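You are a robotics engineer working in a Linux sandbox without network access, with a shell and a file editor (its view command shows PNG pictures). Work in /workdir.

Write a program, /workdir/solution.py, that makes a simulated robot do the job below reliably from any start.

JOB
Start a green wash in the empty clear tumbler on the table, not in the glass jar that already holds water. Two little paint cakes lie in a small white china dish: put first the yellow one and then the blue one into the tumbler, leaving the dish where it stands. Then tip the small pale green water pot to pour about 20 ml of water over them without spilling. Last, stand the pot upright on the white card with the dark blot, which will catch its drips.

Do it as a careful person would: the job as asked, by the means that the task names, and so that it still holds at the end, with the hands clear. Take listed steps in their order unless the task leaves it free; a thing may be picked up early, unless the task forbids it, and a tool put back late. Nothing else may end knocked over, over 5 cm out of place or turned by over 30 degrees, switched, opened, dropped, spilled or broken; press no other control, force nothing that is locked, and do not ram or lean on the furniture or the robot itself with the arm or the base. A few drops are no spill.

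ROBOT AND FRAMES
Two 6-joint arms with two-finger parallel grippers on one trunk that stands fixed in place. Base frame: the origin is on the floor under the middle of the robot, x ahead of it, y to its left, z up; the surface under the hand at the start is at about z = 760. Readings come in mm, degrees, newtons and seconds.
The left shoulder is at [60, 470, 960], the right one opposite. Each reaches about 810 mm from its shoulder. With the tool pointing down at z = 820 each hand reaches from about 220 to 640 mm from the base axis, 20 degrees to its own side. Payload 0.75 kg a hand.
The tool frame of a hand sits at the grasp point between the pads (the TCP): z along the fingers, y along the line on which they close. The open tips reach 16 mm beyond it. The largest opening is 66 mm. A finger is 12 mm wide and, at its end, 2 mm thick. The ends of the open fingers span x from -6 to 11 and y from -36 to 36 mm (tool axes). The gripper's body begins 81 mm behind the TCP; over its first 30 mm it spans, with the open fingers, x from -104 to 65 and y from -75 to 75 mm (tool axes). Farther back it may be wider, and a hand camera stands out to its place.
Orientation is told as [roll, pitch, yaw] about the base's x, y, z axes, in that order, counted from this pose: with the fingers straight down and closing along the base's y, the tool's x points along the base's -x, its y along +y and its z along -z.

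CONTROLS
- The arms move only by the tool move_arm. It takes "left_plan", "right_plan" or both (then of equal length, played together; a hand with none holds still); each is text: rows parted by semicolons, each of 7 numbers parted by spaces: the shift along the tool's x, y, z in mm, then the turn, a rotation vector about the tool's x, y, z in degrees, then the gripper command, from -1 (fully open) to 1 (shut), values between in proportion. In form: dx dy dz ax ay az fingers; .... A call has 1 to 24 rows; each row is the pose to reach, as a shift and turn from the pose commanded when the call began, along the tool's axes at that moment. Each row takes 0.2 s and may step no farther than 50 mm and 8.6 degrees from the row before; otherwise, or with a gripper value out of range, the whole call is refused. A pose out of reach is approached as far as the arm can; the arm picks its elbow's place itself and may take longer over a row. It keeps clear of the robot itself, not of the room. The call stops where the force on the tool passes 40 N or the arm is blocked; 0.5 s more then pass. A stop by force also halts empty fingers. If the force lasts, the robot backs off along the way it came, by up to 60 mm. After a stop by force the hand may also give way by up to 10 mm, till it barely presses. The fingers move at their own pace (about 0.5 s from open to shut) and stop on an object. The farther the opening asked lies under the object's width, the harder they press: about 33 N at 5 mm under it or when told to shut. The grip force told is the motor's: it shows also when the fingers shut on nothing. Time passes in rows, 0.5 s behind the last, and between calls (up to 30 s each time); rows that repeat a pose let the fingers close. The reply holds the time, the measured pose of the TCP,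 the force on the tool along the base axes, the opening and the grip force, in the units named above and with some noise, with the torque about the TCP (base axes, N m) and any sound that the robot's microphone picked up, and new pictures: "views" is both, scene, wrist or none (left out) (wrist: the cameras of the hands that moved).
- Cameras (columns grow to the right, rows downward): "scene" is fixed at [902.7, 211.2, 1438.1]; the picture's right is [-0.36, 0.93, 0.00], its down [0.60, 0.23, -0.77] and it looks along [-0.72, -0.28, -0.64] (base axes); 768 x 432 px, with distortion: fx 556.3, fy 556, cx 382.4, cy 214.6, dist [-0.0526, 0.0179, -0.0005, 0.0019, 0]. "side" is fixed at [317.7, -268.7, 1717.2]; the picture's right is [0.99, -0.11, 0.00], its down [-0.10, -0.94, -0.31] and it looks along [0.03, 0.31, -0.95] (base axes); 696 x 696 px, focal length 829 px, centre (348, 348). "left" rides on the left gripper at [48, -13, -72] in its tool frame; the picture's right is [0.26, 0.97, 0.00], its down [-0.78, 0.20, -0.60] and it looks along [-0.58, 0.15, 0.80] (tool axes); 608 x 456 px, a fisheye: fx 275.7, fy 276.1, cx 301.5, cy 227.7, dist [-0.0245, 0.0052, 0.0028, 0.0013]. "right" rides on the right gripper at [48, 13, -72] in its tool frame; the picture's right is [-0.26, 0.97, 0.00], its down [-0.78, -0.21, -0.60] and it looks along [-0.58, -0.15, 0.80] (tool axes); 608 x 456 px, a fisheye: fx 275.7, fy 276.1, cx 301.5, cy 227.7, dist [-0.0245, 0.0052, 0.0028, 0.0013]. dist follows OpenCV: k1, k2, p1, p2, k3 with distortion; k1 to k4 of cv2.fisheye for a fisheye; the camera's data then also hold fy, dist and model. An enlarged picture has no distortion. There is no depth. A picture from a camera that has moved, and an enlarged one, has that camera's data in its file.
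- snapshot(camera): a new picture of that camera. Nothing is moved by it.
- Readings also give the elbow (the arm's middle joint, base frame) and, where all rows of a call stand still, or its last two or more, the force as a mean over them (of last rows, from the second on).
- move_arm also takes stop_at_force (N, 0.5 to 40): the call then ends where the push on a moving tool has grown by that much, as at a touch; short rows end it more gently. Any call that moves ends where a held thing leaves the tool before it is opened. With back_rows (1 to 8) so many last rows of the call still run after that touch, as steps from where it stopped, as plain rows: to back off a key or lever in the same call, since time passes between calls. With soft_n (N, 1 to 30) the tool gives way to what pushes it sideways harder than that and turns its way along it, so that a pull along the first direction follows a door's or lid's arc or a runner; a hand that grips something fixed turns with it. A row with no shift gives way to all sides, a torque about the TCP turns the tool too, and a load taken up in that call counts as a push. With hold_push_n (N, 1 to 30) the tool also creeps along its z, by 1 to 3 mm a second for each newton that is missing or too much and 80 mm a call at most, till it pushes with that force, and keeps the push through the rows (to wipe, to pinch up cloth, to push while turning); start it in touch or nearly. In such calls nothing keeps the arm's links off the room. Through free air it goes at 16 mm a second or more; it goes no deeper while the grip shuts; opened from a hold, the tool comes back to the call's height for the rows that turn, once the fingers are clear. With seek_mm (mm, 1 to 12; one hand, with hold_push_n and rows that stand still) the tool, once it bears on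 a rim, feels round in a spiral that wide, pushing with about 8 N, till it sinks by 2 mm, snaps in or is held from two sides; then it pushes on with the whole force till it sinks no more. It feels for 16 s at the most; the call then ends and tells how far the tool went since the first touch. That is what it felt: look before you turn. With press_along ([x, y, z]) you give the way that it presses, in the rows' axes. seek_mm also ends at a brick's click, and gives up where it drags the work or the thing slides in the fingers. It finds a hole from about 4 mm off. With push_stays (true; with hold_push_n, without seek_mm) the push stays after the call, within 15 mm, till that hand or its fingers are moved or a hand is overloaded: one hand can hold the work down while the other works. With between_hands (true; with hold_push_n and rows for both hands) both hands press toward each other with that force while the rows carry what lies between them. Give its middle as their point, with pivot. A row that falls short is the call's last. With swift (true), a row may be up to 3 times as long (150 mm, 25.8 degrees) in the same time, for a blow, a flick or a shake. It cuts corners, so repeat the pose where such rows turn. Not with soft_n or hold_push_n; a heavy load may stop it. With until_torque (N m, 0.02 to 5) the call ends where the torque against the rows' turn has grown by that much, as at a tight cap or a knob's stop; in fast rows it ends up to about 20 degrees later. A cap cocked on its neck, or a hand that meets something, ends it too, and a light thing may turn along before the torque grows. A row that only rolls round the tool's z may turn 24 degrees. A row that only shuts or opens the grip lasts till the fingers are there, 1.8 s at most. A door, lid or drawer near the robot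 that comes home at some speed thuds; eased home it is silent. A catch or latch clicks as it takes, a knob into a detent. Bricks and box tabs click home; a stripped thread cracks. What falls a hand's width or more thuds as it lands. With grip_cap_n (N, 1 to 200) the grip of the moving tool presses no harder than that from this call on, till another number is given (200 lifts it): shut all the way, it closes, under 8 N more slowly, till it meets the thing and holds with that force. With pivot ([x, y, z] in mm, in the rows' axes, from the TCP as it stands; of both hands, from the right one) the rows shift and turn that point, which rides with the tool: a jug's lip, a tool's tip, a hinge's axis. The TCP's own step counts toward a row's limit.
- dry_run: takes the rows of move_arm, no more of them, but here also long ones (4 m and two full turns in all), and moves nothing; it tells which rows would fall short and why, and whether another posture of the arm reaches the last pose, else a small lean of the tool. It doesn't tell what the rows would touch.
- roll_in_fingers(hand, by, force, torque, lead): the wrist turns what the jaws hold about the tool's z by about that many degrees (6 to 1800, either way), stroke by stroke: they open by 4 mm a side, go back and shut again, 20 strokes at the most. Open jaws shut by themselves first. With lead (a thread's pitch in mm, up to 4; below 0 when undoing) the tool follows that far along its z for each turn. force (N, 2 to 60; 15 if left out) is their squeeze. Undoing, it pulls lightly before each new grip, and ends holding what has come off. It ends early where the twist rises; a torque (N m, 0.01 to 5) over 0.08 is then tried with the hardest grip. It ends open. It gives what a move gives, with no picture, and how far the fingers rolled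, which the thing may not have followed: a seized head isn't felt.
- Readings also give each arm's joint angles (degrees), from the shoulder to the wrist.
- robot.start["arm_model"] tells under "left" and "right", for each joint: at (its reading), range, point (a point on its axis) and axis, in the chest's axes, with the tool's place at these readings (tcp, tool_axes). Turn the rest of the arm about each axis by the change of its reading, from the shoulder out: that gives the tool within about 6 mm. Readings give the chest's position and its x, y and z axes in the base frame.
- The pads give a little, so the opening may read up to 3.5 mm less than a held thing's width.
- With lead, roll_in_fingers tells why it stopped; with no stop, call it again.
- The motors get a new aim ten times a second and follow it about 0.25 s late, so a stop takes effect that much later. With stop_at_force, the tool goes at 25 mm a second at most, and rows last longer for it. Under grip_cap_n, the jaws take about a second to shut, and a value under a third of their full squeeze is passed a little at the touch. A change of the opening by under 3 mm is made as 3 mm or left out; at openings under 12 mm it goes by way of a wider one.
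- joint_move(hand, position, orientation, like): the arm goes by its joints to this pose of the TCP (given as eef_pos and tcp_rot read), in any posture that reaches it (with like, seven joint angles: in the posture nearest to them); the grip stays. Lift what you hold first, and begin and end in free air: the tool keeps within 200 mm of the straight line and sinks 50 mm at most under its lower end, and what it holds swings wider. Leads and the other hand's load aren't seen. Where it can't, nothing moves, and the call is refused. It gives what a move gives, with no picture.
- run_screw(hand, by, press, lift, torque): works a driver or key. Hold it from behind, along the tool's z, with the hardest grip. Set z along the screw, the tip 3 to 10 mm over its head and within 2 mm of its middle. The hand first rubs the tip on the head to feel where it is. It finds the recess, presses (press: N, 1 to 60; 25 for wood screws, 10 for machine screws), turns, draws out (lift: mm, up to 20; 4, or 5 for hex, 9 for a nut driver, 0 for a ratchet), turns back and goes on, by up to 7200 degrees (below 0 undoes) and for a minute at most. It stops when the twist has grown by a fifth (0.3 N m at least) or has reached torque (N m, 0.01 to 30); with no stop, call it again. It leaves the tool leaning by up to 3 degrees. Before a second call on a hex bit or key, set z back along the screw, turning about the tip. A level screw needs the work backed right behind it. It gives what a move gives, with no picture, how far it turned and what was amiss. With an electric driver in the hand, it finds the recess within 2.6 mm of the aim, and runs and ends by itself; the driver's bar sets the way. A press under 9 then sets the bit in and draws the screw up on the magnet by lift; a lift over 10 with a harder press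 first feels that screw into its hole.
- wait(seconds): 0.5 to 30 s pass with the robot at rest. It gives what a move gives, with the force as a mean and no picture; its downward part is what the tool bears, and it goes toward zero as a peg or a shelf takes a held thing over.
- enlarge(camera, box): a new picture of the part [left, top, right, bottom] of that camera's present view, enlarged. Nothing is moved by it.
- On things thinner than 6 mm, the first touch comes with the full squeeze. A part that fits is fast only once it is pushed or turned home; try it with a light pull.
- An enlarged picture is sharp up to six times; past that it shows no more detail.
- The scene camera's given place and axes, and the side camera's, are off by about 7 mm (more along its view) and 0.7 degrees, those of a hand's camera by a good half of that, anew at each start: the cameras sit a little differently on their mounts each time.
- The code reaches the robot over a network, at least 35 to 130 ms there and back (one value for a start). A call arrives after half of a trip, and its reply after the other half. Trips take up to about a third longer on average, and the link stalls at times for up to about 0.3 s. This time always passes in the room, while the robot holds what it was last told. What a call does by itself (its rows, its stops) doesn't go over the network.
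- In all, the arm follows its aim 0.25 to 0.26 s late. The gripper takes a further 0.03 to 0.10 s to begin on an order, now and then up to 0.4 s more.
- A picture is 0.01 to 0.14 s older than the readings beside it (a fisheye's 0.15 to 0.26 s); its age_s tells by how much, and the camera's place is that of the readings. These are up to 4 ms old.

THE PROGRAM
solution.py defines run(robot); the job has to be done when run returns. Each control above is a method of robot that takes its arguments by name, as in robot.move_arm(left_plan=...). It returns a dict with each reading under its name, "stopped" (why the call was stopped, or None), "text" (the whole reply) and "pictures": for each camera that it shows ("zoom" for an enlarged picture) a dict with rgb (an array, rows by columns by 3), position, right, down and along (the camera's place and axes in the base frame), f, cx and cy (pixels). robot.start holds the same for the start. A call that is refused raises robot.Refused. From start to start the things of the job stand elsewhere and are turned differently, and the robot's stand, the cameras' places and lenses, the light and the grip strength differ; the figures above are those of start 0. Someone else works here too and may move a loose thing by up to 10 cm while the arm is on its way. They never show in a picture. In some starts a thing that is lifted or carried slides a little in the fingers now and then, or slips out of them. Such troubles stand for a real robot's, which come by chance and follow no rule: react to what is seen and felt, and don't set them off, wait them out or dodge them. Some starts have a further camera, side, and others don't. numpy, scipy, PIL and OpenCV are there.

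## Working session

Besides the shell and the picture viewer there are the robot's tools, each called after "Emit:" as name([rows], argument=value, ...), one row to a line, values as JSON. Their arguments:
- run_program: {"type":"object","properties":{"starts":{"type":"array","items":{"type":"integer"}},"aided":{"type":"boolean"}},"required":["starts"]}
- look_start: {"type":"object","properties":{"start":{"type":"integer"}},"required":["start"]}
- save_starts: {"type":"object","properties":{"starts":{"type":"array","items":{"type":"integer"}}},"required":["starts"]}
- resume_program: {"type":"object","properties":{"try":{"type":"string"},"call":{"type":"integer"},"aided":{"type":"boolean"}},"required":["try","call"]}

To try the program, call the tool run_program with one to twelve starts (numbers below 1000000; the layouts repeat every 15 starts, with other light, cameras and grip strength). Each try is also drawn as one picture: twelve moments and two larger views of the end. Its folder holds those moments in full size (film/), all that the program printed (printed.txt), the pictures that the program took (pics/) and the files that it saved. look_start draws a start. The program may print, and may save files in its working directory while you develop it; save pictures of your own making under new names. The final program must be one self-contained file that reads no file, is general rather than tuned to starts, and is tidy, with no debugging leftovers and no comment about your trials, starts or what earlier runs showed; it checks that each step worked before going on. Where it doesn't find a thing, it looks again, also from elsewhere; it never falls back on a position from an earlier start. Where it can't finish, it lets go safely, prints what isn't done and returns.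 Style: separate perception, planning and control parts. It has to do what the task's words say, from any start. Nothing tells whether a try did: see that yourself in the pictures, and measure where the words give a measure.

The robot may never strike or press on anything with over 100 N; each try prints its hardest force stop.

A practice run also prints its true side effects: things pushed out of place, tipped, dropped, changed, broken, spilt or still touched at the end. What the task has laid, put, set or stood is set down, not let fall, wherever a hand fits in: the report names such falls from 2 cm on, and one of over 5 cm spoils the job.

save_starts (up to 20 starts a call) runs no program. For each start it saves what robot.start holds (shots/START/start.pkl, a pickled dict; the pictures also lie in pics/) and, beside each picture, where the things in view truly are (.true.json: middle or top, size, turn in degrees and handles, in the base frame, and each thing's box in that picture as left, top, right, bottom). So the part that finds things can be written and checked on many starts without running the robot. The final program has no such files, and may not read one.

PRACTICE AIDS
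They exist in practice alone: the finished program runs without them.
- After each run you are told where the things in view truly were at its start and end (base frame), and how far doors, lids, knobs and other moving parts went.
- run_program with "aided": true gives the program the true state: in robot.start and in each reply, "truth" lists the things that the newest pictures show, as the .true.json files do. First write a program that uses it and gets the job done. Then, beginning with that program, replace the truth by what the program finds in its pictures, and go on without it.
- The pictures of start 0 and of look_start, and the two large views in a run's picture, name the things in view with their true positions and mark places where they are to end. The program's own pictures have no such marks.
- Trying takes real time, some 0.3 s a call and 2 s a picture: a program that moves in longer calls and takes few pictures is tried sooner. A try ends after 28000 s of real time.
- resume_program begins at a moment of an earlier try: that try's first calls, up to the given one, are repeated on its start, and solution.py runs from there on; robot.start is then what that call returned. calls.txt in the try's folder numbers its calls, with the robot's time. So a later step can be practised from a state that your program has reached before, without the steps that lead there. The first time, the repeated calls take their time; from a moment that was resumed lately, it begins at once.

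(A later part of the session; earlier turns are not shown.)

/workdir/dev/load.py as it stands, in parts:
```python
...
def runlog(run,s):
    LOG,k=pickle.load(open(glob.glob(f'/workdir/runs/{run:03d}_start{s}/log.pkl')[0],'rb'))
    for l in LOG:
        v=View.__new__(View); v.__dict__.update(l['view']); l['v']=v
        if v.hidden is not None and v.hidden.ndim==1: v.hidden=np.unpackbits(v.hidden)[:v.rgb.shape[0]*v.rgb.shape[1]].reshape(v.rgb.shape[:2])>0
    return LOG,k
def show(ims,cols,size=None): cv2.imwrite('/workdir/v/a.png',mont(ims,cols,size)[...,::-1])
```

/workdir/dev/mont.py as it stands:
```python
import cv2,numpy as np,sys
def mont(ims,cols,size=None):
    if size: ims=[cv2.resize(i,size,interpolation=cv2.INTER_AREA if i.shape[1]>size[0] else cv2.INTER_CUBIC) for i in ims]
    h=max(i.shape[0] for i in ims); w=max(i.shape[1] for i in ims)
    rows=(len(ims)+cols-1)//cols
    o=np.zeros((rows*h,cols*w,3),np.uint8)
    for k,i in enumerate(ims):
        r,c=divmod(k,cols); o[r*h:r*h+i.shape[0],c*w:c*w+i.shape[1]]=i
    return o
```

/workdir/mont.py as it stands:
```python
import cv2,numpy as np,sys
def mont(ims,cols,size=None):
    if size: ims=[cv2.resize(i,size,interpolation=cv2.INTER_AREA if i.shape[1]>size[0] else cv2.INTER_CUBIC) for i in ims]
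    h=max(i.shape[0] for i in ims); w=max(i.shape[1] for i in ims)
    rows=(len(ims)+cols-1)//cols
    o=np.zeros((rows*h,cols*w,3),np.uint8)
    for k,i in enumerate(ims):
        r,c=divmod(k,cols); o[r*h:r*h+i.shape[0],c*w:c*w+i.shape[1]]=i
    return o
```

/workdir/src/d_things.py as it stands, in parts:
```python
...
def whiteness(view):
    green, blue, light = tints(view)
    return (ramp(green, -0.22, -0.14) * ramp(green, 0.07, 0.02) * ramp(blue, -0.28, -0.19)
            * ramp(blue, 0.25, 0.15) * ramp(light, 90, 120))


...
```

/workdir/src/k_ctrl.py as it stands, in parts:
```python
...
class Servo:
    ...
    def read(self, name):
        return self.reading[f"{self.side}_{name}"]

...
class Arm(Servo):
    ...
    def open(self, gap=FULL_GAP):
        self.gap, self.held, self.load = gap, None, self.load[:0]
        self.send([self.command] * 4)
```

View /workdir/v/a.png

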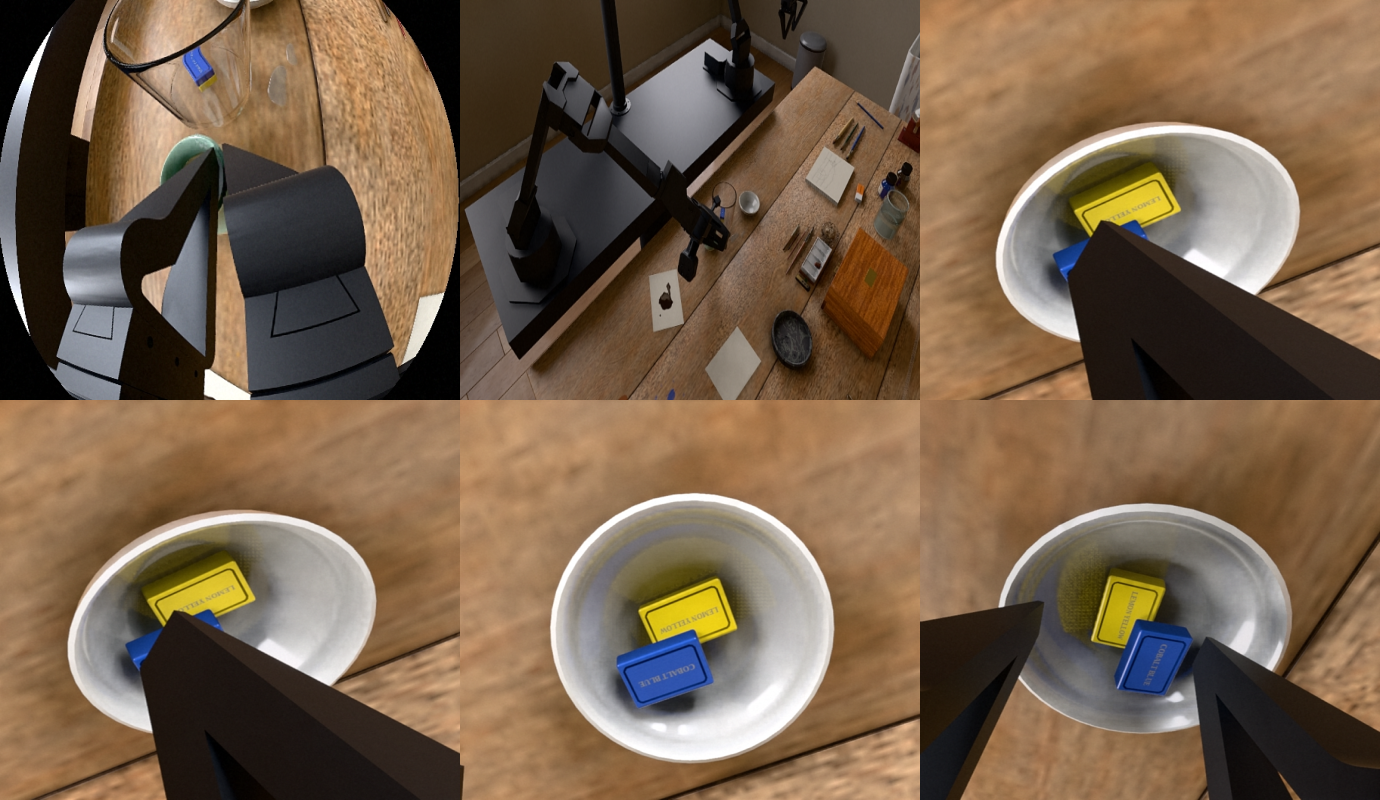

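```bash
cd /workdir && cat > v/t36.py <<'EOF'
exec(open('/workdir/dev/load.py').read())
L,k=runlog(40,53)
print([(i,L[i]['tag']) for i in range(70,80)])
ims=[]
for i in (73,74):
    v=L[i]['v']; ims+=[v.rgb,np.dstack([(255*whiteness(v)).astype(np.uint8)]*3)]
show(ims,2,(640,430))
EOF
python3 v/t36.py; grep -h "\] card" runs/03[5678]_*/notes.txt runs/040_*/notes.txt | awk '{print $NF}' | sort -n | head -20 | tr '\n' ' '
```

```text
[(70, 'look'), (71, 'fixed'), (72, 'zoom'), (73, 'look'), (74, 'fixed'), (75, 'look'), (76, 'fixed'), (77, 'zoom'), (78, 'look'), (79, 'fixed')]
0.45 0.46 0.46 0.46 0.46 0.52 0.56 0.59 0.59 0.6 0.61 0.61 0.64 0.64 0.65 0.65 0.65 0.66 0.68 0.69 
```

View /workdir/v/a.png

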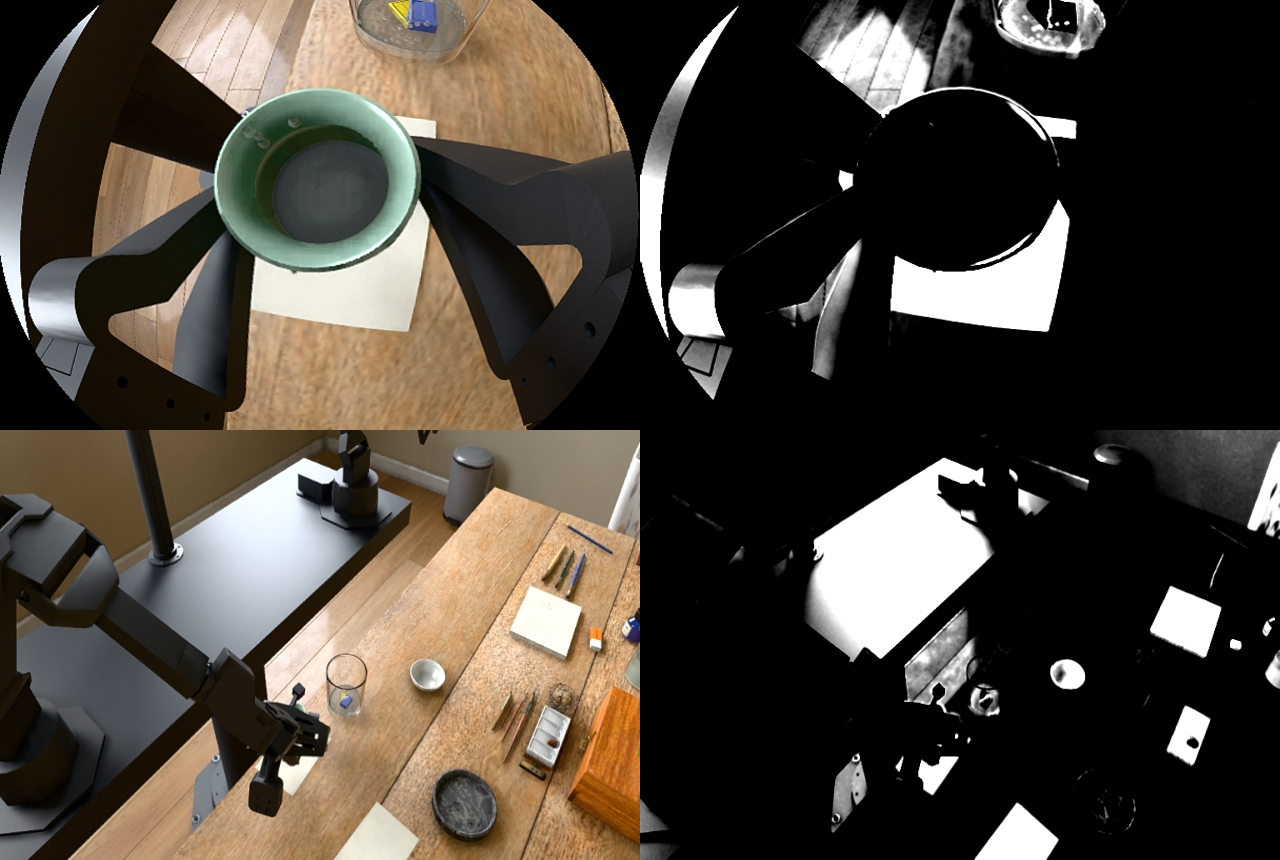

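```bash
cd /workdir && ls && wc -l src/*.py && cat mk.sh
```

```text
dev
mk.sh
mont.py
old
pics
runs
shots
solution.py
src
start0
tab.py
v
   126 src/a_geom.py
   283 src/b_view.py
   104 src/c_edge.py
   165 src/d_things.py
    98 src/e_cake.py
   141 src/f_pot.py
    98 src/g_room.py
   128 src/h_arm.py
   104 src/i_clear.py
   262 src/j_plan.py
   223 src/k_ctrl.py
   178 src/m_bench.py
   175 src/n_cakes.py
   240 src/o_pot.py
    24 src/p_run.py
  2349 total
#!/bin/bash
cd /workdir; cat "$@" > solution.py
```

```bash
cd /workdir && cat src/k_ctrl.py src/m_bench.py
```

```text
# ======================================================================================
# Control
# ======================================================================================

ROW_MM, ROW_DEGREES, ROW_SECONDS, MOST_ROWS = 49.0, 8.4, 0.2, 24
LEARNT_MISS = np.array([4, 4, 4, 0.8, 0.8, 0.8])
PARKING = np.array([260.0, 480.0, 1045.0])


class Servo:
    """Brings one soft-jointed arm to joint angles, as its motors read them.

    A joint stands still till its command leads it by some angle. The commands allow for this
    friction, for the sag under the arm's weight, and for a bias that is learnt from every move.
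    """

    def __init__(self, robot, side):
        self.robot, self.side = robot, side
        self.linkage = Linkage(robot.start, side)
        self.reading = robot.start
        self.gap = FULL_GAP
        self.bias = np.zeros(6)
        self.command = self.command_for(self.joints)

    def read(self, name):
        return self.reading[f"{self.side}_{name}"]

    @property
    def read_pose(self):
        axes = Rotation.from_euler("xyz", self.read("tcp_rot"), degrees=True).as_matrix() @ TOOL_DOWN
        return pose(self.read("eef_pos"), axes)

    @property
    def joints(self):
        rough = self.linkage.from_reading(self.read("joint angles"))
        fine = self.linkage.joints(self.read_pose, margin=-15)
        return fine if fine is not None and np.abs(fine - rough).max() < 1 else rough

    def command_for(self, q, way=0):
        """The commanded pose under which joints that move in these directions (-1, 0 or 1) come to q."""
        stretch = (self.linkage.distance(self.linkage.wrist(q)) - 450) / 100
        friction = np.array([0.12, 1.1 + 0.14 * stretch, 0.45, 0.07, 0.16, 0.07])
        sag = np.array([0, -1.19 - 0.3 * stretch, -0.22, 0, -0.12, 0])
        return nudged(self.linkage.tool(q + sag + friction * way), self.bias)

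    def send(self, commands, **options):
        """Plays commanded poses, a row or more for each. Returns whether they ran to their end."""
        tools = [self.command]
        for tool in commands:
            last = tools[-1]
            count = int(np.max(np.divide(pose_gap(last, tool), (ROW_MM, ROW_DEGREES)))) + 1
            tools += [blend(last, tool, k / count) for k in range(1, count + 1)]
        for first in range(1, len(tools), MOST_ROWS):
            steps = [inverse(tools[first - 1]) @ tool for tool in tools[first:first + MOST_ROWS]]
            rows = [[*step[:3, 3], *turn_of(step[:3, :3]), 1 - 2 * self.gap / FULL_GAP] for step in steps]
            plan = ";".join(" ".join(f"{n:.3f}" for n in row) for row in rows)
            self.reading = self.robot.move_arm(**{f"{self.side}_plan": plan}, **options)
            if self.reading["stopped"]:
                self.command = self.command_for(self.joints)
                return False
        self.command = tools[-1]
        return True

    def play(self, path, **options):
        """Plays joint angles, one set a row, and learns from where the arm comes to rest."""
        commands, anchor, way = [], self.joints, np.zeros(6)
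        for q in path:
            moved = np.abs(q - anchor) > 0.06
            way, anchor = np.where(moved, np.sign(q - anchor), way), np.where(moved, q, anchor)
            commands.append(self.command_for(q, way))
        if not self.send(commands + commands[-1:], **options):
            return False
        wanted, reached = self.linkage.tool(path[-1]), self.read_pose
        miss = np.r_[wanted[:3, 3] - reached[:3, 3], turn_of(wanted[:3, :3] @ reached[:3, :3].T)]
        self.bias += 0.5 * np.clip(miss, -LEARNT_MISS, LEARNT_MISS)
        return True

    def follow(self, path, pace=200.0, turn_pace=35.0, **options):
        """Moves through joint waypoints, starting and ending softly. Paces are the highest speeds a second."""
        path = np.vstack([self.joints, path])
        path = np.vstack([np.linspace(a, b, int(np.abs(b - a).max() / 2) + 1, endpoint=False)
                          for a, b in zip(path, path[1:])] + [path[-1]])
        tools = [self.linkage.tool(q) for q in path]
        gaps = np.array([pose_gap(a, b) for a, b in zip(tools, tools[1:])])
        seconds = np.maximum(np.max(gaps / [pace, turn_pace], axis=1), np.abs(np.diff(path, axis=0)).max(1) / 50)
        clock = np.r_[0, np.cumsum(seconds + 1e-6)]
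        rows = max(2, int(np.ceil(1.5 * clock[-1] / ROW_SECONDS)))
        calls = -(-rows // (MOST_ROWS - 2))
        part = np.linspace(0, 1, -(-rows // calls) + 1)[1:]
        for call in range(calls):
            times = (call + part * part * (3 - 2 * part)) * clock[-1] / calls
            if not self.play(np.array([np.interp(times, clock, q) for q in path.T]).T, **options):
                return False
        return True

    def relax(self, rows=1, **options):
        """Takes the strain off the joints, so that they don't creep on."""
        return self.send([self.command_for(self.joints)] * rows, **options)


class Arm(Servo):
    """An arm that knows where its tool truly is, by locating its hand camera on the table map."""

    def __init__(self, robot, side):
        super().__init__(robot, side)
        self.view = View(robot.start["pictures"][side])
        self.view.balance()
        self.mount = self.told_mount = inverse(self.read_pose) @ self.view.told
        self.model = self.linkage
        self.outward = np.array([1, np.sign(self.linkage.shoulder[1]), 1])
        self.table = None
        self.located = False
        self.parked = False
        self.held, self.load = None, np.zeros((0, 3))

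    @property
    def pose(self):
        return self.model.tool(self.joints)

    @property
    def points(self):
        """Points on the hand and on what it holds, in the tool frame."""
        return np.vstack([hand_points(self.read("finger_gap")), self.load])

    @property
    def holding(self):
        return self.gap == 0 and self.read("finger_gap") > 3

    def calibrate(self, views):
        """Finds how the camera sits on the hand, from its views with open fingers."""
        self.mount = calibrate_mount(views, self.told_mount)
        for view in views:
            view.pose = view.told @ inverse(self.told_mount) @ self.mount
            view.hidden = hand_shadow(view, view.pose @ inverse(self.mount), FULL_GAP)

    def believe(self, view):
        """Corrects the arm's model by a view whose true pose is known."""
        self.model = self.linkage.corrected(view.told @ inverse(self.told_mount), view.pose @ inverse(self.mount))

    def look(self):
        """A view from the hand at rest, located on the table map where that can be done."""
        self.relax(rows=2, views="wrist")
        view = View(self.reading["pictures"][self.side])
        view.pose, view.gain = self.pose @ self.mount, self.view.gain
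        view.hidden = hand_shadow(view, self.pose, self.read("finger_gap"))
        if len(self.load):
            view.hidden |= shadow(view, self.pose, [self.load])
        view.balance()
        self.view = view
        self.located = self.table is not None and (self.table.locate(view) or self.table.locate(view, search=70))
        if self.located:
            self.believe(view)
        return view

    def enlarge(self, point, radius):
        """An enlarged view of what lies round a point of the last view."""
        half = max(radius / self.view.mm_per_pixel(point), 40)
        middle = np.clip(self.view.project(point), 10, self.view.size - 10)
        box = np.r_[np.maximum(middle - half, 0), np.minimum(middle + half, self.view.size)]
        zoom = View(self.robot.enlarge(camera=self.side, box=[int(n) for n in box])["pictures"]["zoom"])
        zoom.pose, zoom.gain = self.view.pose @ inverse(self.view.told) @ zoom.told, self.view.gain
        zoom.hidden = hand_shadow(zoom, self.view.pose @ inverse(self.mount), self.read("finger_gap"))
        return zoom

    def move(self, path, pace, turn_pace):
        if path is None:
            raise Trouble(f"a pose is out of the {self.side} arm's reach")
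        self.parked = False
        if not self.follow(path, pace, turn_pace):
            raise Trouble(f"the {self.side} arm was stopped: {self.reading['stopped']}")

    def travel(self, q):
        """Swings to a posture, high above the things on the table."""
        path = None if q is None else route(self.model, self.joints, q, self.points)
        self.move(path, *((150, 35) if self.holding else (230, 40)))

    def glide(self, *tools, pace=100.0, turn_pace=30.0):
        """Moves the tool along straight lines through the poses."""
        self.move(self.model.trace(straight(self.pose, *tools), margin=-4), pace, turn_pace)

    def settle(self, tool, tolerance, tries=3):
        """Corrects the tool's pose till the fingertips are within the tolerance, or the tries are used up."""
        for _ in range(tries):
            if np.linalg.norm(apply(tool, TIP_MIDDLE) - apply(self.pose, TIP_MIDDLE)) < tolerance:
                return
            self.glide(tool, pace=50)

    def rise(self, back=0.0):
        """Draws the hand back along its fingers by so much, and then up to the travel height."""
        if apply(self.pose, self.points)[:, 2].min() > TRAVEL_Z - 10:
            return
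        drawn = self.pose @ pose(-UP * back)
        path = self.model.trace(straight(self.pose, drawn, raised(drawn, self.points)), margin=-4)
        if path is None:
            path = [self.joints]
            while apply(self.model.tool(path[-1]), self.points)[:, 2].min() < TRAVEL_Z:
                path.append(path[-1] - np.eye(6)[1])
        self.move(path, 100, 30)

    def park(self):
        """Takes the hand aside, out of the other's way and of the cameras' sight of the things."""
        if not self.parked:
            self.rise()
            self.travel(overhead(self.model, PARKING * self.outward))
            self.parked = True

    def shut(self, force):
        """Shuts the fingers and returns the gap that is left."""
        self.gap = 0.0
        self.send([self.command] * 6, grip_cap_n=force)
        return self.read("finger_gap")

    def lower(self, rest):
        """Lowers what the hand holds gently, to a little under the pose in which it rests."""
        self.glide(shifted(rest, UP * 6), pace=60)
        self.settle(shifted(rest, UP * 6), 1.5)
        self.glide(shifted(rest, -UP * 2), pace=15)

    def open(self, gap=FULL_GAP):
        self.gap, self.held, self.load = gap, None, self.load[:0]
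        self.send([self.command] * 4)


# ======================================================================================
# The job: looking, and what all steps share
# ======================================================================================

ATTEMPTS = 8
BETWEEN_ARMS = np.array([390.0, 0.0])
LOOKOUTS = np.array([[330.0, 285.0, 1045.0], [400.0, 155.0, 945.0]])
FURTHER_LOOKOUTS = np.array([[300.0, 30.0, 980.0], [470.0, 60.0, 1000.0], [470.0, 300.0, 1020.0]])


class Bench:
    """The two arms, of which one works at a time, and what they know of the table."""

    def __init__(self, robot):
        self.robot = robot
        self.arms = [Arm(robot, side) for side in ("left", "right")]
        self.room = None
        self.in_hand = None
        self.last_known = {}

    @property
    def places(self):
        return self.room.places

    def use(self, arm):
        if arm is not self.arm:
            self.arm.park()
        self.arm = arm
        return arm

    def use_nearest(self, *points):
        return self.use(min(self.arms, key=lambda arm: max(arm.linkage.distance(point) for point in points)))

    def attempt(self, step):
        """Runs a step, and again from what is then seen for as long as it runs into trouble."""
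        unseen, searched = [], False
        for left in reversed(range(ATTEMPTS)):
            try:
                if left < ATTEMPTS - 1:
                    self.recover()
                if len(unseen) == 2 and not searched:
                    searched = True
                    self.search(set(unseen))
                return step()
            except Trouble as trouble:
                if isinstance(trouble, Unseen):
                    unseen.append(trouble.name)
                if not left or len(unseen) > 4:
                    raise
                print(f"Trying again: {trouble}.")

    def recover(self):
        """Opens the working hand and brings it back to the travel height, unless it holds something."""
        arm = self.arm
        arm.relax(rows=2)
        if self.in_hand and not arm.holding:
            self.let_go(arm.read("finger_gap"))
        if not self.in_hand:
            arm.rise(back=20)
            arm.open()

    def take(self, name, held, load):
        self.in_hand, self.arm.held, self.arm.load = name, held, load
        self.places.pop(name, None)

    def let_go(self, gap):
        """Opens the fingers, and notes where the thing has left them."""
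        xy = (self.arm.pose @ self.arm.held)[:2, 3]
        (self.places if self.in_hand in FINDERS else self.last_known)[self.in_hand] = xy
        self.in_hand = None
        self.arm.open(gap)

    def check_held(self):
        if not self.arm.holding:
            raise Trouble(f"the {self.in_hand} has slipped from the fingers")

    def set_down(self, views, near=None):
        """Sets what the hand holds on the free place that the views show nearest to a point, or to the hand."""
        arm = self.arm
        spots = bare_spots(views, arm.pose[:2, 3] if near is None else near)
        *way, rest = plan_set_down(arm.model, arm.pose, arm.held, arm.load, spots, self.places)
        arm.glide(way[0], pace=40)
        self.check_held()
        arm.glide(way[1], pace=70)
        self.check()
        self.check_held()
        arm.lower(rest)
        self.let_go(min(arm.read("finger_gap") + 22, FULL_GAP))
        arm.rise()
        arm.open()

    def withdraw(self):
        """Ends with both hands empty and clear of the things."""
        self.recover()
        if self.in_hand:
            self.set_down(self.look(everywhere=True))
        self.arm.park()

    def survey(self):
        """Maps the table from all cameras and finds the dish, the tumbler, the pot and the card."""
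        by_hand = []
        for arm in self.arms:
            self.arm, views = arm, [arm.view]
            for tips in LOOKOUTS:
                arm.travel(overhead(arm.model, tips * arm.outward))
                views.insert(0, arm.look())
            arm.park()
            arm.calibrate(views)
            by_hand.append(views)
        self.room = Room(self.robot, by_hand)
        for arm, views in zip(self.arms, by_hand):
            arm.table = self.room.table
            arm.believe(views[0])
        missing = self.room.find(self.room.first_views, FINDERS)
        if missing:
            self.search(missing)

    def look_around(self):
        """Views of the whole table, from places of their own."""
        if self.in_hand:
            self.set_down(self.look(everywhere=True))
        views = []
        for arm in self.arms:
            self.use(arm)
            for tips in FURTHER_LOOKOUTS:
                arm.travel(overhead(arm.model, tips * arm.outward))
                views.append(arm.look())
        self.arm.park()
        return views + self.room.fixed_views()

    def search(self, names):
        missing = self.room.find(self.look_around(), names)
        if missing:
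            raise Trouble(f"the {' and the '.join(missing)} could not be found")

    def look(self, everywhere=False):
        """Looks with the working hand, or with the fixed cameras too, and notes what has been moved."""
        views = [self.arm.look()] + (self.room.fixed_views() if everywhere else [])
        self.room.refresh(views)
        return views

    def check(self, everywhere=False):
        """Looks, and calls for a new plan if a thing has been moved, from or to near the hand."""
        before = dict(self.places)
        views = self.look(everywhere)
        for name, xy in self.places.items():
            if np.any(xy != before[name]) and np.linalg.norm([xy, before[name]] - self.arm.pose[:2, 3], axis=1).min() < 220:
                raise Trouble(f"the {name} has been moved")
        return views

    def hover(self, xy, back):
        """Goes to the travel height, with the fingertips so far short of a place."""
        model = self.arm.model
        self.arm.travel(overhead(model, on_table(xy, TRAVEL_Z - TABLE_Z) - back * heading(model.radial(xy))))

    def measure(self, name, fit):
        """Fits a thing in the hand's last view, from its known place or else from where that view shows it.

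        The fit takes a place and gives the thing's measured place and what else it has found, or None.
        """
        found = fit(self.places[name])
        if found is None:
            xy, _ = self.room.sight(name, [self.arm.view])
            found = None if xy is None else fit(xy)
        if found is None:
            raise Unseen(name)
        self.places[name] = found[0]
        return found[1:]

    def measure_tumbler(self):
        def fit(near):
            xy, _, support = fit_rim(self.arm.view, dark_line, near, TUMBLER_RADIUS, TUMBLER_HEIGHT)
            return (xy,) if support > 0.4 else None

        self.measure("tumbler", fit)
```

```bash
cd /workdir && cat src/n_cakes.py src/p_run.py
```

```text
# ======================================================================================
# The job: the cakes
# ======================================================================================

CAKE_GRIP = 15.0
DEEP_REACH = 690.0


class Cakes:
    """Puts the cakes into the tumbler."""

    def __init__(self, bench):
        self.bench = bench
        self.decoys = []

    def put_in(self, colour):
        """Takes a cake from wherever it lies and lets it into the tumbler.

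        A cake that lies on it is set aside first. If only the other arm reaches deep into
        the tumbler, the cake is passed to it by way of the table.
        """
        bench, name = self.bench, f"{colour} cake"
        if bench.in_hand is None:
            spot = self.seek(colour)
            if spot is not None and np.linalg.norm(spot - bench.places["tumbler"]) < TUMBLER_OUTSIDE[-1, 0]:
                if self.in_tumbler(colour):
                    return
            views = self.pick(colour, spot)
        else:
            views = bench.look(everywhere=True)
        if bench.in_hand != name:
            bench.set_down(views)
            views = self.pick(colour, self.seek(colour))
        if bench.in_hand == name and self.for_other_arm():
            bench.set_down(views, near=BETWEEN_ARMS)
            self.pick(colour, self.seek(colour))
        if bench.in_hand != name:
            raise Trouble(f"the {name} is still covered")
        self.release()
        if not self.in_tumbler(colour):
            raise Trouble(f"the {name} is not seen in the tumbler")

    def for_other_arm(self):
        reaches = {arm: arm.linkage.distance(self.bench.places["tumbler"]) for arm in self.bench.arms}
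        return reaches[self.bench.arm] > max(DEEP_REACH, min(reaches.values()) + 20)

    def seek(self, colour):
        """The likeliest place of a cake that has been in the fingers; None for one that lies in the dish."""
        bench = self.bench
        near = bench.last_known.get(f"{colour} cake")
        if near is None:
            return None
        for back in (45, 130, -40, None):
            if back is None:
                views = bench.look_around()
            else:
                bench.hover(near, back)
                views = bench.look(everywhere=True)
            for spot in cake_spots(views, colour, near):
                if all(np.linalg.norm(spot - decoy) > 20 for decoy in self.decoys):
                    return spot if np.linalg.norm(spot - bench.places["dish"]) > DISH_RADIUS else None
        self.decoys = []
        raise Trouble(f"the {colour} cake is not found")

    def measure_dish(self):
        """Measures the dish in the hand's last view and returns an enlarged view of it."""
        bench = self.bench

        def fit(near):
            zoom = bench.arm.enlarge(on_table(near, 12), 52)
            xy, radius, support = fit_rim(zoom, white_edge, near, DISH_RADIUS, DISH_HEIGHT)
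            return (xy, zoom, radius, support) if support > 0.45 else None

        zoom, radius, support = bench.measure("dish", fit)
        if not bench.room.scaled and support > 0.7:
            bench.room.rescale(zoom, radius)
            bench.look()
            return self.measure_dish()
        return zoom

    def close_view(self, spot):
        """An enlarged view of the dish, or of a spot on the table, from the hand's last view."""
        if not self.bench.arm.located:
            raise Trouble("the hand's place is not sure")
        return self.measure_dish() if spot is None else self.bench.arm.enlarge(on_table(spot, 5), 45)

    def measure(self, zooms, colour, spot):
        """The poses of a cake and of the other one, if that lies by it."""
        near = on_table(self.bench.places["dish"], 12) if spot is None else on_table(spot, 5)
        cake = fit_cake(zooms, colour, near)
        if cake is None or cake[2, 3] < TABLE_Z + 1:
            self.bench.last_known.setdefault(f"{colour} cake", near[:2])
            if spot is not None:
                self.decoys.append(spot)
            raise Trouble(f"the {colour} cake is not made out")
        return cake, fit_cake(zooms, OTHER_COLOUR[colour], near)

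    def pick(self, colour, spot):
        """Takes hold of a cake, or of the other if that lies on it. Returns views of the table round it."""
        bench = self.bench
        arm = bench.use_nearest(bench.places["dish"] if spot is None else spot, bench.places["tumbler"])
        zooms = []
        for back, look in ((55, bench.look), (-15, bench.check)):
            bench.hover(bench.places["dish"] if spot is None else spot, back)
            views = look(everywhere=bool(zooms))
            zooms.append(self.close_view(spot))
        cake, other = self.measure(zooms, colour, spot)
        if other is not None and lies_on(other, cake):
            colour, cake, other = OTHER_COLOUR[colour], other, cake
        grip, width = plan_cake_grip(arm.model, cake, other, bench.places)
        arm.gap = width + 24
        arm.travel(arm.model.joints(raised(grip, arm.points), margin=-4))
        bench.check()
        arm.glide(grip @ pose(-UP * HOVER))
        bench.check()
        cake, other = self.measure(zooms + [self.close_view(spot)], colour, spot)
        self.grip(colour, cake, other, grip[:3, :3], width)
        return views

    def grip(self, colour, cake, other, axes, width):
        bench, arm = self.bench, self.bench.arm
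        tips, risks = grip_risks(cake, other, bench.places, axes, width)
        grip = tool_at(tips[risks.argmin()], axes)
        arm.gap = width + 2 * SIDE_PLAY
        arm.glide(grip @ pose(-UP * 9), pace=50)
        arm.settle(grip @ pose(-UP * 9), 1.2)
        arm.glide(grip, pace=30)
        arm.settle(grip, 1.0, tries=1)
        if not width - 4.5 < arm.shut(CAKE_GRIP) < width + 2:
            arm.open(width + 2 * SIDE_PLAY)
            raise Trouble(f"the fingers missed the {colour} cake")
        bench.take(f"{colour} cake", *cake_in_hand(arm.pose, cake))
        arm.glide(shifted(arm.pose, UP * 15), pace=25)
        bench.check_held()

    def release(self):
        """Reaches into the tumbler as deep as the fingers go and opens them there."""
        bench, arm = self.bench, self.bench.arm
        width = np.ptp(arm.load[:, 1])
        lowest = np.vstack([finger_points(width, [0, 20]), arm.load])
        arm.rise()
        bench.check_held()
        for height in (TRAVEL_Z, TABLE_Z + TUMBLER_HEIGHT + 9):
            planned = bench.places["tumbler"]
            inside = plan_release(arm.model, arm.joints, arm.load, width, bench.places)
            hover = backed_out(inside, lowest, height)
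            if height == TRAVEL_Z:
                arm.travel(arm.model.joints(hover, margin=-4))
            else:
                arm.glide(hover, pace=60)
            bench.check_held()
            bench.check(everywhere=height == TRAVEL_Z)
            bench.measure_tumbler()
        shift = np.r_[bench.places["tumbler"] - planned, 0]
        inside = shifted(inside, shift)
        arm.glide(inside @ pose(-UP * 14), pace=50)
        arm.settle(inside @ pose(-UP * 14), 2.0, tries=2)
        arm.glide(inside, pace=30)
        bench.let_go(width + 2 * RELEASE_PLAY)
        arm.glide(shifted(hover, shift), pace=60)
        arm.rise()
        arm.open()

    def in_tumbler(self, colour):
        bench = self.bench
        for back in (0, 60):
            bench.hover(bench.places["tumbler"], back)
            bench.look()
            bench.measure_tumbler()
            floor = on_table(bench.places["tumbler"], TUMBLER_INSIDE[0, 1] + 6)
            if paint_within(bench.arm.enlarge(floor, 50), colour, floor, TUMBLER_INSIDE[0, 0] - 4) > 60:
                return True
        return False


# ======================================================================================
# The job: all of it
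# ======================================================================================

def run(robot):
    bench = Bench(robot)
    cakes, pot = Cakes(bench), Pot(bench)
    steps = {"find the things": bench.survey,
             "put the yellow cake into the tumbler": lambda: cakes.put_in("yellow"),
             "put the blue cake into the tumbler": lambda: cakes.put_in("blue"),
             "pour the water": pot.pour,
             "stand the pot on the card": pot.put_on_card,
             "take the hands away": bench.withdraw}
    for number, step in enumerate(steps.values()):
        try:
            bench.attempt(step)
        except (Trouble, robot.Refused) as trouble:
            print(f"Not done: {'; '.join(list(steps)[number:])} ({trouble}).")
            try:
                bench.attempt(bench.withdraw)
            except (Trouble, robot.Refused) as trouble:
                print(f"The hand could not be taken away ({trouble}).")
            return
    print(f"Done: both cakes and about {pot.poured:.0f} ml of water are in the tumbler, and the pot is on the card.")
```

```bash
cd /workdir && cat src/o_pot.py
```

```text
# ======================================================================================
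# The job: the pot
# ======================================================================================

DOSE, DOSE_SLACK = 20.0, 2.2
HELD_BACK, HELD_BACK_RANGE = 4.4, (2.0, 7.5)
POT_GRIP = 200.0


class Pot:
    """Pours from the pot and stands it on the card. Water is counted in millilitres."""

    def __init__(self, bench):
        self.bench = bench
        self.fill = 0.0
        self.held_back = HELD_BACK
        self.steepest = 0.0
        self.seat = None

    @property
    def poured(self):
        return max(self.fill - water_kept(self.steepest) - self.held_back, 0.0)

    def tilt_for(self, amount):
        """The tilt at which so much has run in all. Surface tension holds some water back above the lip."""
        return tilt_that_keeps(self.fill - amount - self.held_back)

    def measure_standing(self):
        """Measures the standing pot in the hand's last view. Returns an enlarged view of it and its pose."""
        def fit(near):
            zoom = self.bench.arm.enlarge(on_table(near, 35), 45)
            pot, support = fit_pot(zoom, pose(on_table(near)), standing=True)
            return (pot[:2, 3], zoom, pot) if support > 0.4 else None

        return self.bench.measure("pot", fit)

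    def measure_held(self):
        """Measures how the pot sits in the fingers. Returns an enlarged view of it and its pose."""
        bench, arm = self.bench, self.bench.arm
        bench.check_held()
        tool = arm.view.pose @ inverse(arm.mount)
        zoom = arm.enlarge(apply(tool @ arm.held, UP * 50), 32)
        pot, support = fit_pot(zoom, tool @ arm.held, seat=tool @ self.seat)
        if self.slid or support < 0.4:
            pot, support = max((pot, support), fit_slid_pot(zoom, tool @ self.seat), key=lambda fit: fit[1])
        if support < 0.3:
            raise Trouble("the pot is not made out in the fingers")
        self.hold(inverse(tool) @ pot)
        return zoom, pot

    def hold(self, held):
        self.bench.take("pot", held, apply(held, POT_POINTS))

    @property
    def slid(self):
        """Whether the fingertips have come off the belly of the held pot."""
        arm = self.bench.arm
        return arm.read("finger_gap") < POT_WIDTH - 5.5 or apply(inverse(arm.held), TIP_MIDDLE)[2] > POT_OUTSIDE[2, 1] - 3

    def check_grip(self, views):
        """Measures the held pot. One that has slid is set down, right where it is if there is room."""
        bench, arm = self.bench, self.bench.arm
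        _, pot = self.measure_held()
        if not self.slid:
            return
        rest = at_height(arm.pose, arm.load, TABLE_Z)
        way = straight(shifted(rest, UP * 10), shifted(rest, UP * TUMBLER_HEIGHT))
        if (tilt_of(pot) < 15 and arm.model.trace(way) is not None
                and least_clearance(way, np.vstack([hand_points(FULL_GAP), arm.load]), bench.places) > 7):
            arm.lower(rest)
            bench.let_go(FULL_GAP)
        else:
            bench.set_down(views)
        raise Trouble("the pot has slid too far in the fingers")

    def level_standing(self):
        bench = self.bench
        bench.use_nearest(bench.places["pot"])
        for back in (50, 75, 30):
            bench.hover(bench.places["pot"], back)
            bench.look(everywhere=back == 50)
            water = water_left(*self.measure_standing())
            if water is not None:
                return water
        raise Trouble("the water in the pot is not seen")

    def level_held(self):
        self.bench.arm.look()
        zoom, pot = self.measure_held()
        return water_left(zoom, pot) if tilt_of(pot) < 15 else None

    def gauge(self):
        """Reads the level in the pot: before a pour it tells the fill, and after one what the lip has held back."""
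        if self.poured:
            water = self.level_held() if self.bench.in_hand else self.level_standing()
            if water is not None:
                self.held_back = np.clip(water - water_kept(self.steepest), *HELD_BACK_RANGE)
        elif not self.bench.in_hand:
            self.fill = self.level_standing()

    def pick(self, tilt=None):
        """Takes the standing pot, with the arm and the grip that serve for most of what is left to do.

        That is a pour to this tilt, if any, and then standing it on the card.
        """
        bench = self.bench
        for uses in ((tilt, True), (tilt, False), (None, False)):
            plans = [(plan, arm) for arm in bench.arms if (plan := plan_pot_grip(arm.model, bench.places, *uses))]
            if plans:
                break
        else:
            raise Trouble("the pot is out of reach")
        (_, held, azimuth), arm = min(plans, key=lambda pair: pair[0][0])
        bench.use(arm)

        def grip(above):
            return standing_tool(held, on_table(bench.places["pot"], above), azimuth)

        arm.travel(arm.model.joints(grip(TRAVEL_Z - TABLE_Z), margin=-4))
        for above in (45, 0):
            bench.check(everywhere=above > 0)
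            self.measure_standing()
            arm.glide(grip(above), pace=70)
        arm.settle(grip(0), 1.5)
        if abs(arm.shut(POT_GRIP) - POT_WIDTH + 1.5) > 3.5:
            arm.open()
            raise Trouble("the fingers missed the pot")
        self.seat = inverse(arm.pose) @ grip(0) @ held
        self.hold(self.seat)
        arm.glide(at_height(arm.pose, arm.points, CARRY_Z), pace=60)

    def carry(self, options, goal):
        """Carries the pot, upright, to the best of the options and returns it.

        If there is none, the pot is set down where either arm can take it anew.
        """
        bench, arm = self.bench, self.bench.arm
        views = bench.look(everywhere=True)
        self.check_grip(views)
        choice = next_option(arm.model, arm.held, arm.pose, options(), bench.places)
        if choice is None:
            bench.set_down(views, near=BETWEEN_ARMS)
            raise Trouble(f"the {goal} is out of reach with this grip")
        arm.move(choice[3], 100, 30)
        return choice[1]

    def tip(self, style, end):
        """Tips the held pot, briskly enough for the water to come free of it."""
        arm = self.bench.arm
        start = tilt_of(arm.pose @ arm.held)
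        tilts = np.linspace(start, end, int(abs(end - start) / 4) + 2)[1:]
        tools = pouring_tools(arm.held, self.bench.places["tumbler"], style, tilts)
        if tilt_of(tools[-1] @ arm.held) < end - 1:
            raise Trouble("the pot has turned too far in the fingers")
        arm.glide(*tools, pace=70, turn_pace=28)

    def aim(self):
        """Measures the tumbler and the held pot anew."""
        self.bench.check()
        self.bench.measure_tumbler()
        self.measure_held()
        if self.slid:
            raise Trouble("the pot has slid too far in the fingers")

    def pour_once(self):
        """Carries the pot to the tumbler, tips it till the dose should have run, and rights it again."""
        bench, arm = self.bench, self.bench.arm
        style = self.carry(lambda: pouring_options(arm.model, arm.held, bench.places, self.tilt_for(DOSE)), "tumbler")
        self.check_grip(bench.check(everywhere=True))
        self.tip(style, 0)
        self.aim()
        self.tip(style, self.tilt_for(self.poured) - 14)
        try:
            self.aim()
            self.tip(style, self.tilt_for(DOSE))
            bench.robot.wait(seconds=3)
            arm.look()
            self.measure_held()
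        finally:
            self.steepest = max(self.steepest, tilt_of(arm.pose @ arm.held))
            if arm.holding:
                self.tip(style, 0)

    def pour(self):
        """Pours till the level in the pot tells that the dose has run."""
        for left in reversed(range(4)):
            self.gauge()
            if self.poured > DOSE - DOSE_SLACK:
                return
            if not left:
                raise Trouble(f"only {self.poured:.0f} ml have run")
            if self.bench.in_hand is None:
                self.pick(self.tilt_for(DOSE))
            self.pour_once()

    def measure_card(self, views):
        xy, angle, support = fit_card(views, self.bench.places["card"])
        if support < 0.5:
            raise Unseen("card")
        self.bench.places["card"] = xy
        return angle

    def stand(self):
        """Stands the held pot in the middle of the card."""
        bench, arm = self.bench, self.bench.arm

        def middle():
            return on_table(bench.places["card"], CARD_THICKNESS)

        azimuth = self.carry(lambda: standing_options(arm.model, arm.held, middle(), bench.places), "card")
        for height in (15, 0):
            self.measure_card(bench.check(everywhere=True))
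            self.measure_held()
            rest = standing_tool(arm.held, middle(), azimuth)
            if height:
                arm.glide(shifted(rest, UP * height), pace=70)
        arm.lower(rest)
        bench.let_go(FULL_GAP)
        arm.rise()

    def put_on_card(self):
        bench = self.bench
        if bench.in_hand is None and self.on_card():
            return
        if bench.in_hand is None:
            self.pick()
        self.stand()
        if not self.on_card():
            raise Trouble("the pot does not stand well on the card")

    def on_card(self):
        bench = self.bench
        bench.hover(bench.places["pot"], 50)
        views = bench.look(everywhere=True)
        self.measure_standing()
        angle = self.measure_card(views)
        offset = (bench.places["pot"] - bench.places["card"]) @ about_z(angle)[:2, :2]
        return np.all(np.abs(offset) < CARD_SIZE / 2 - 25)
```

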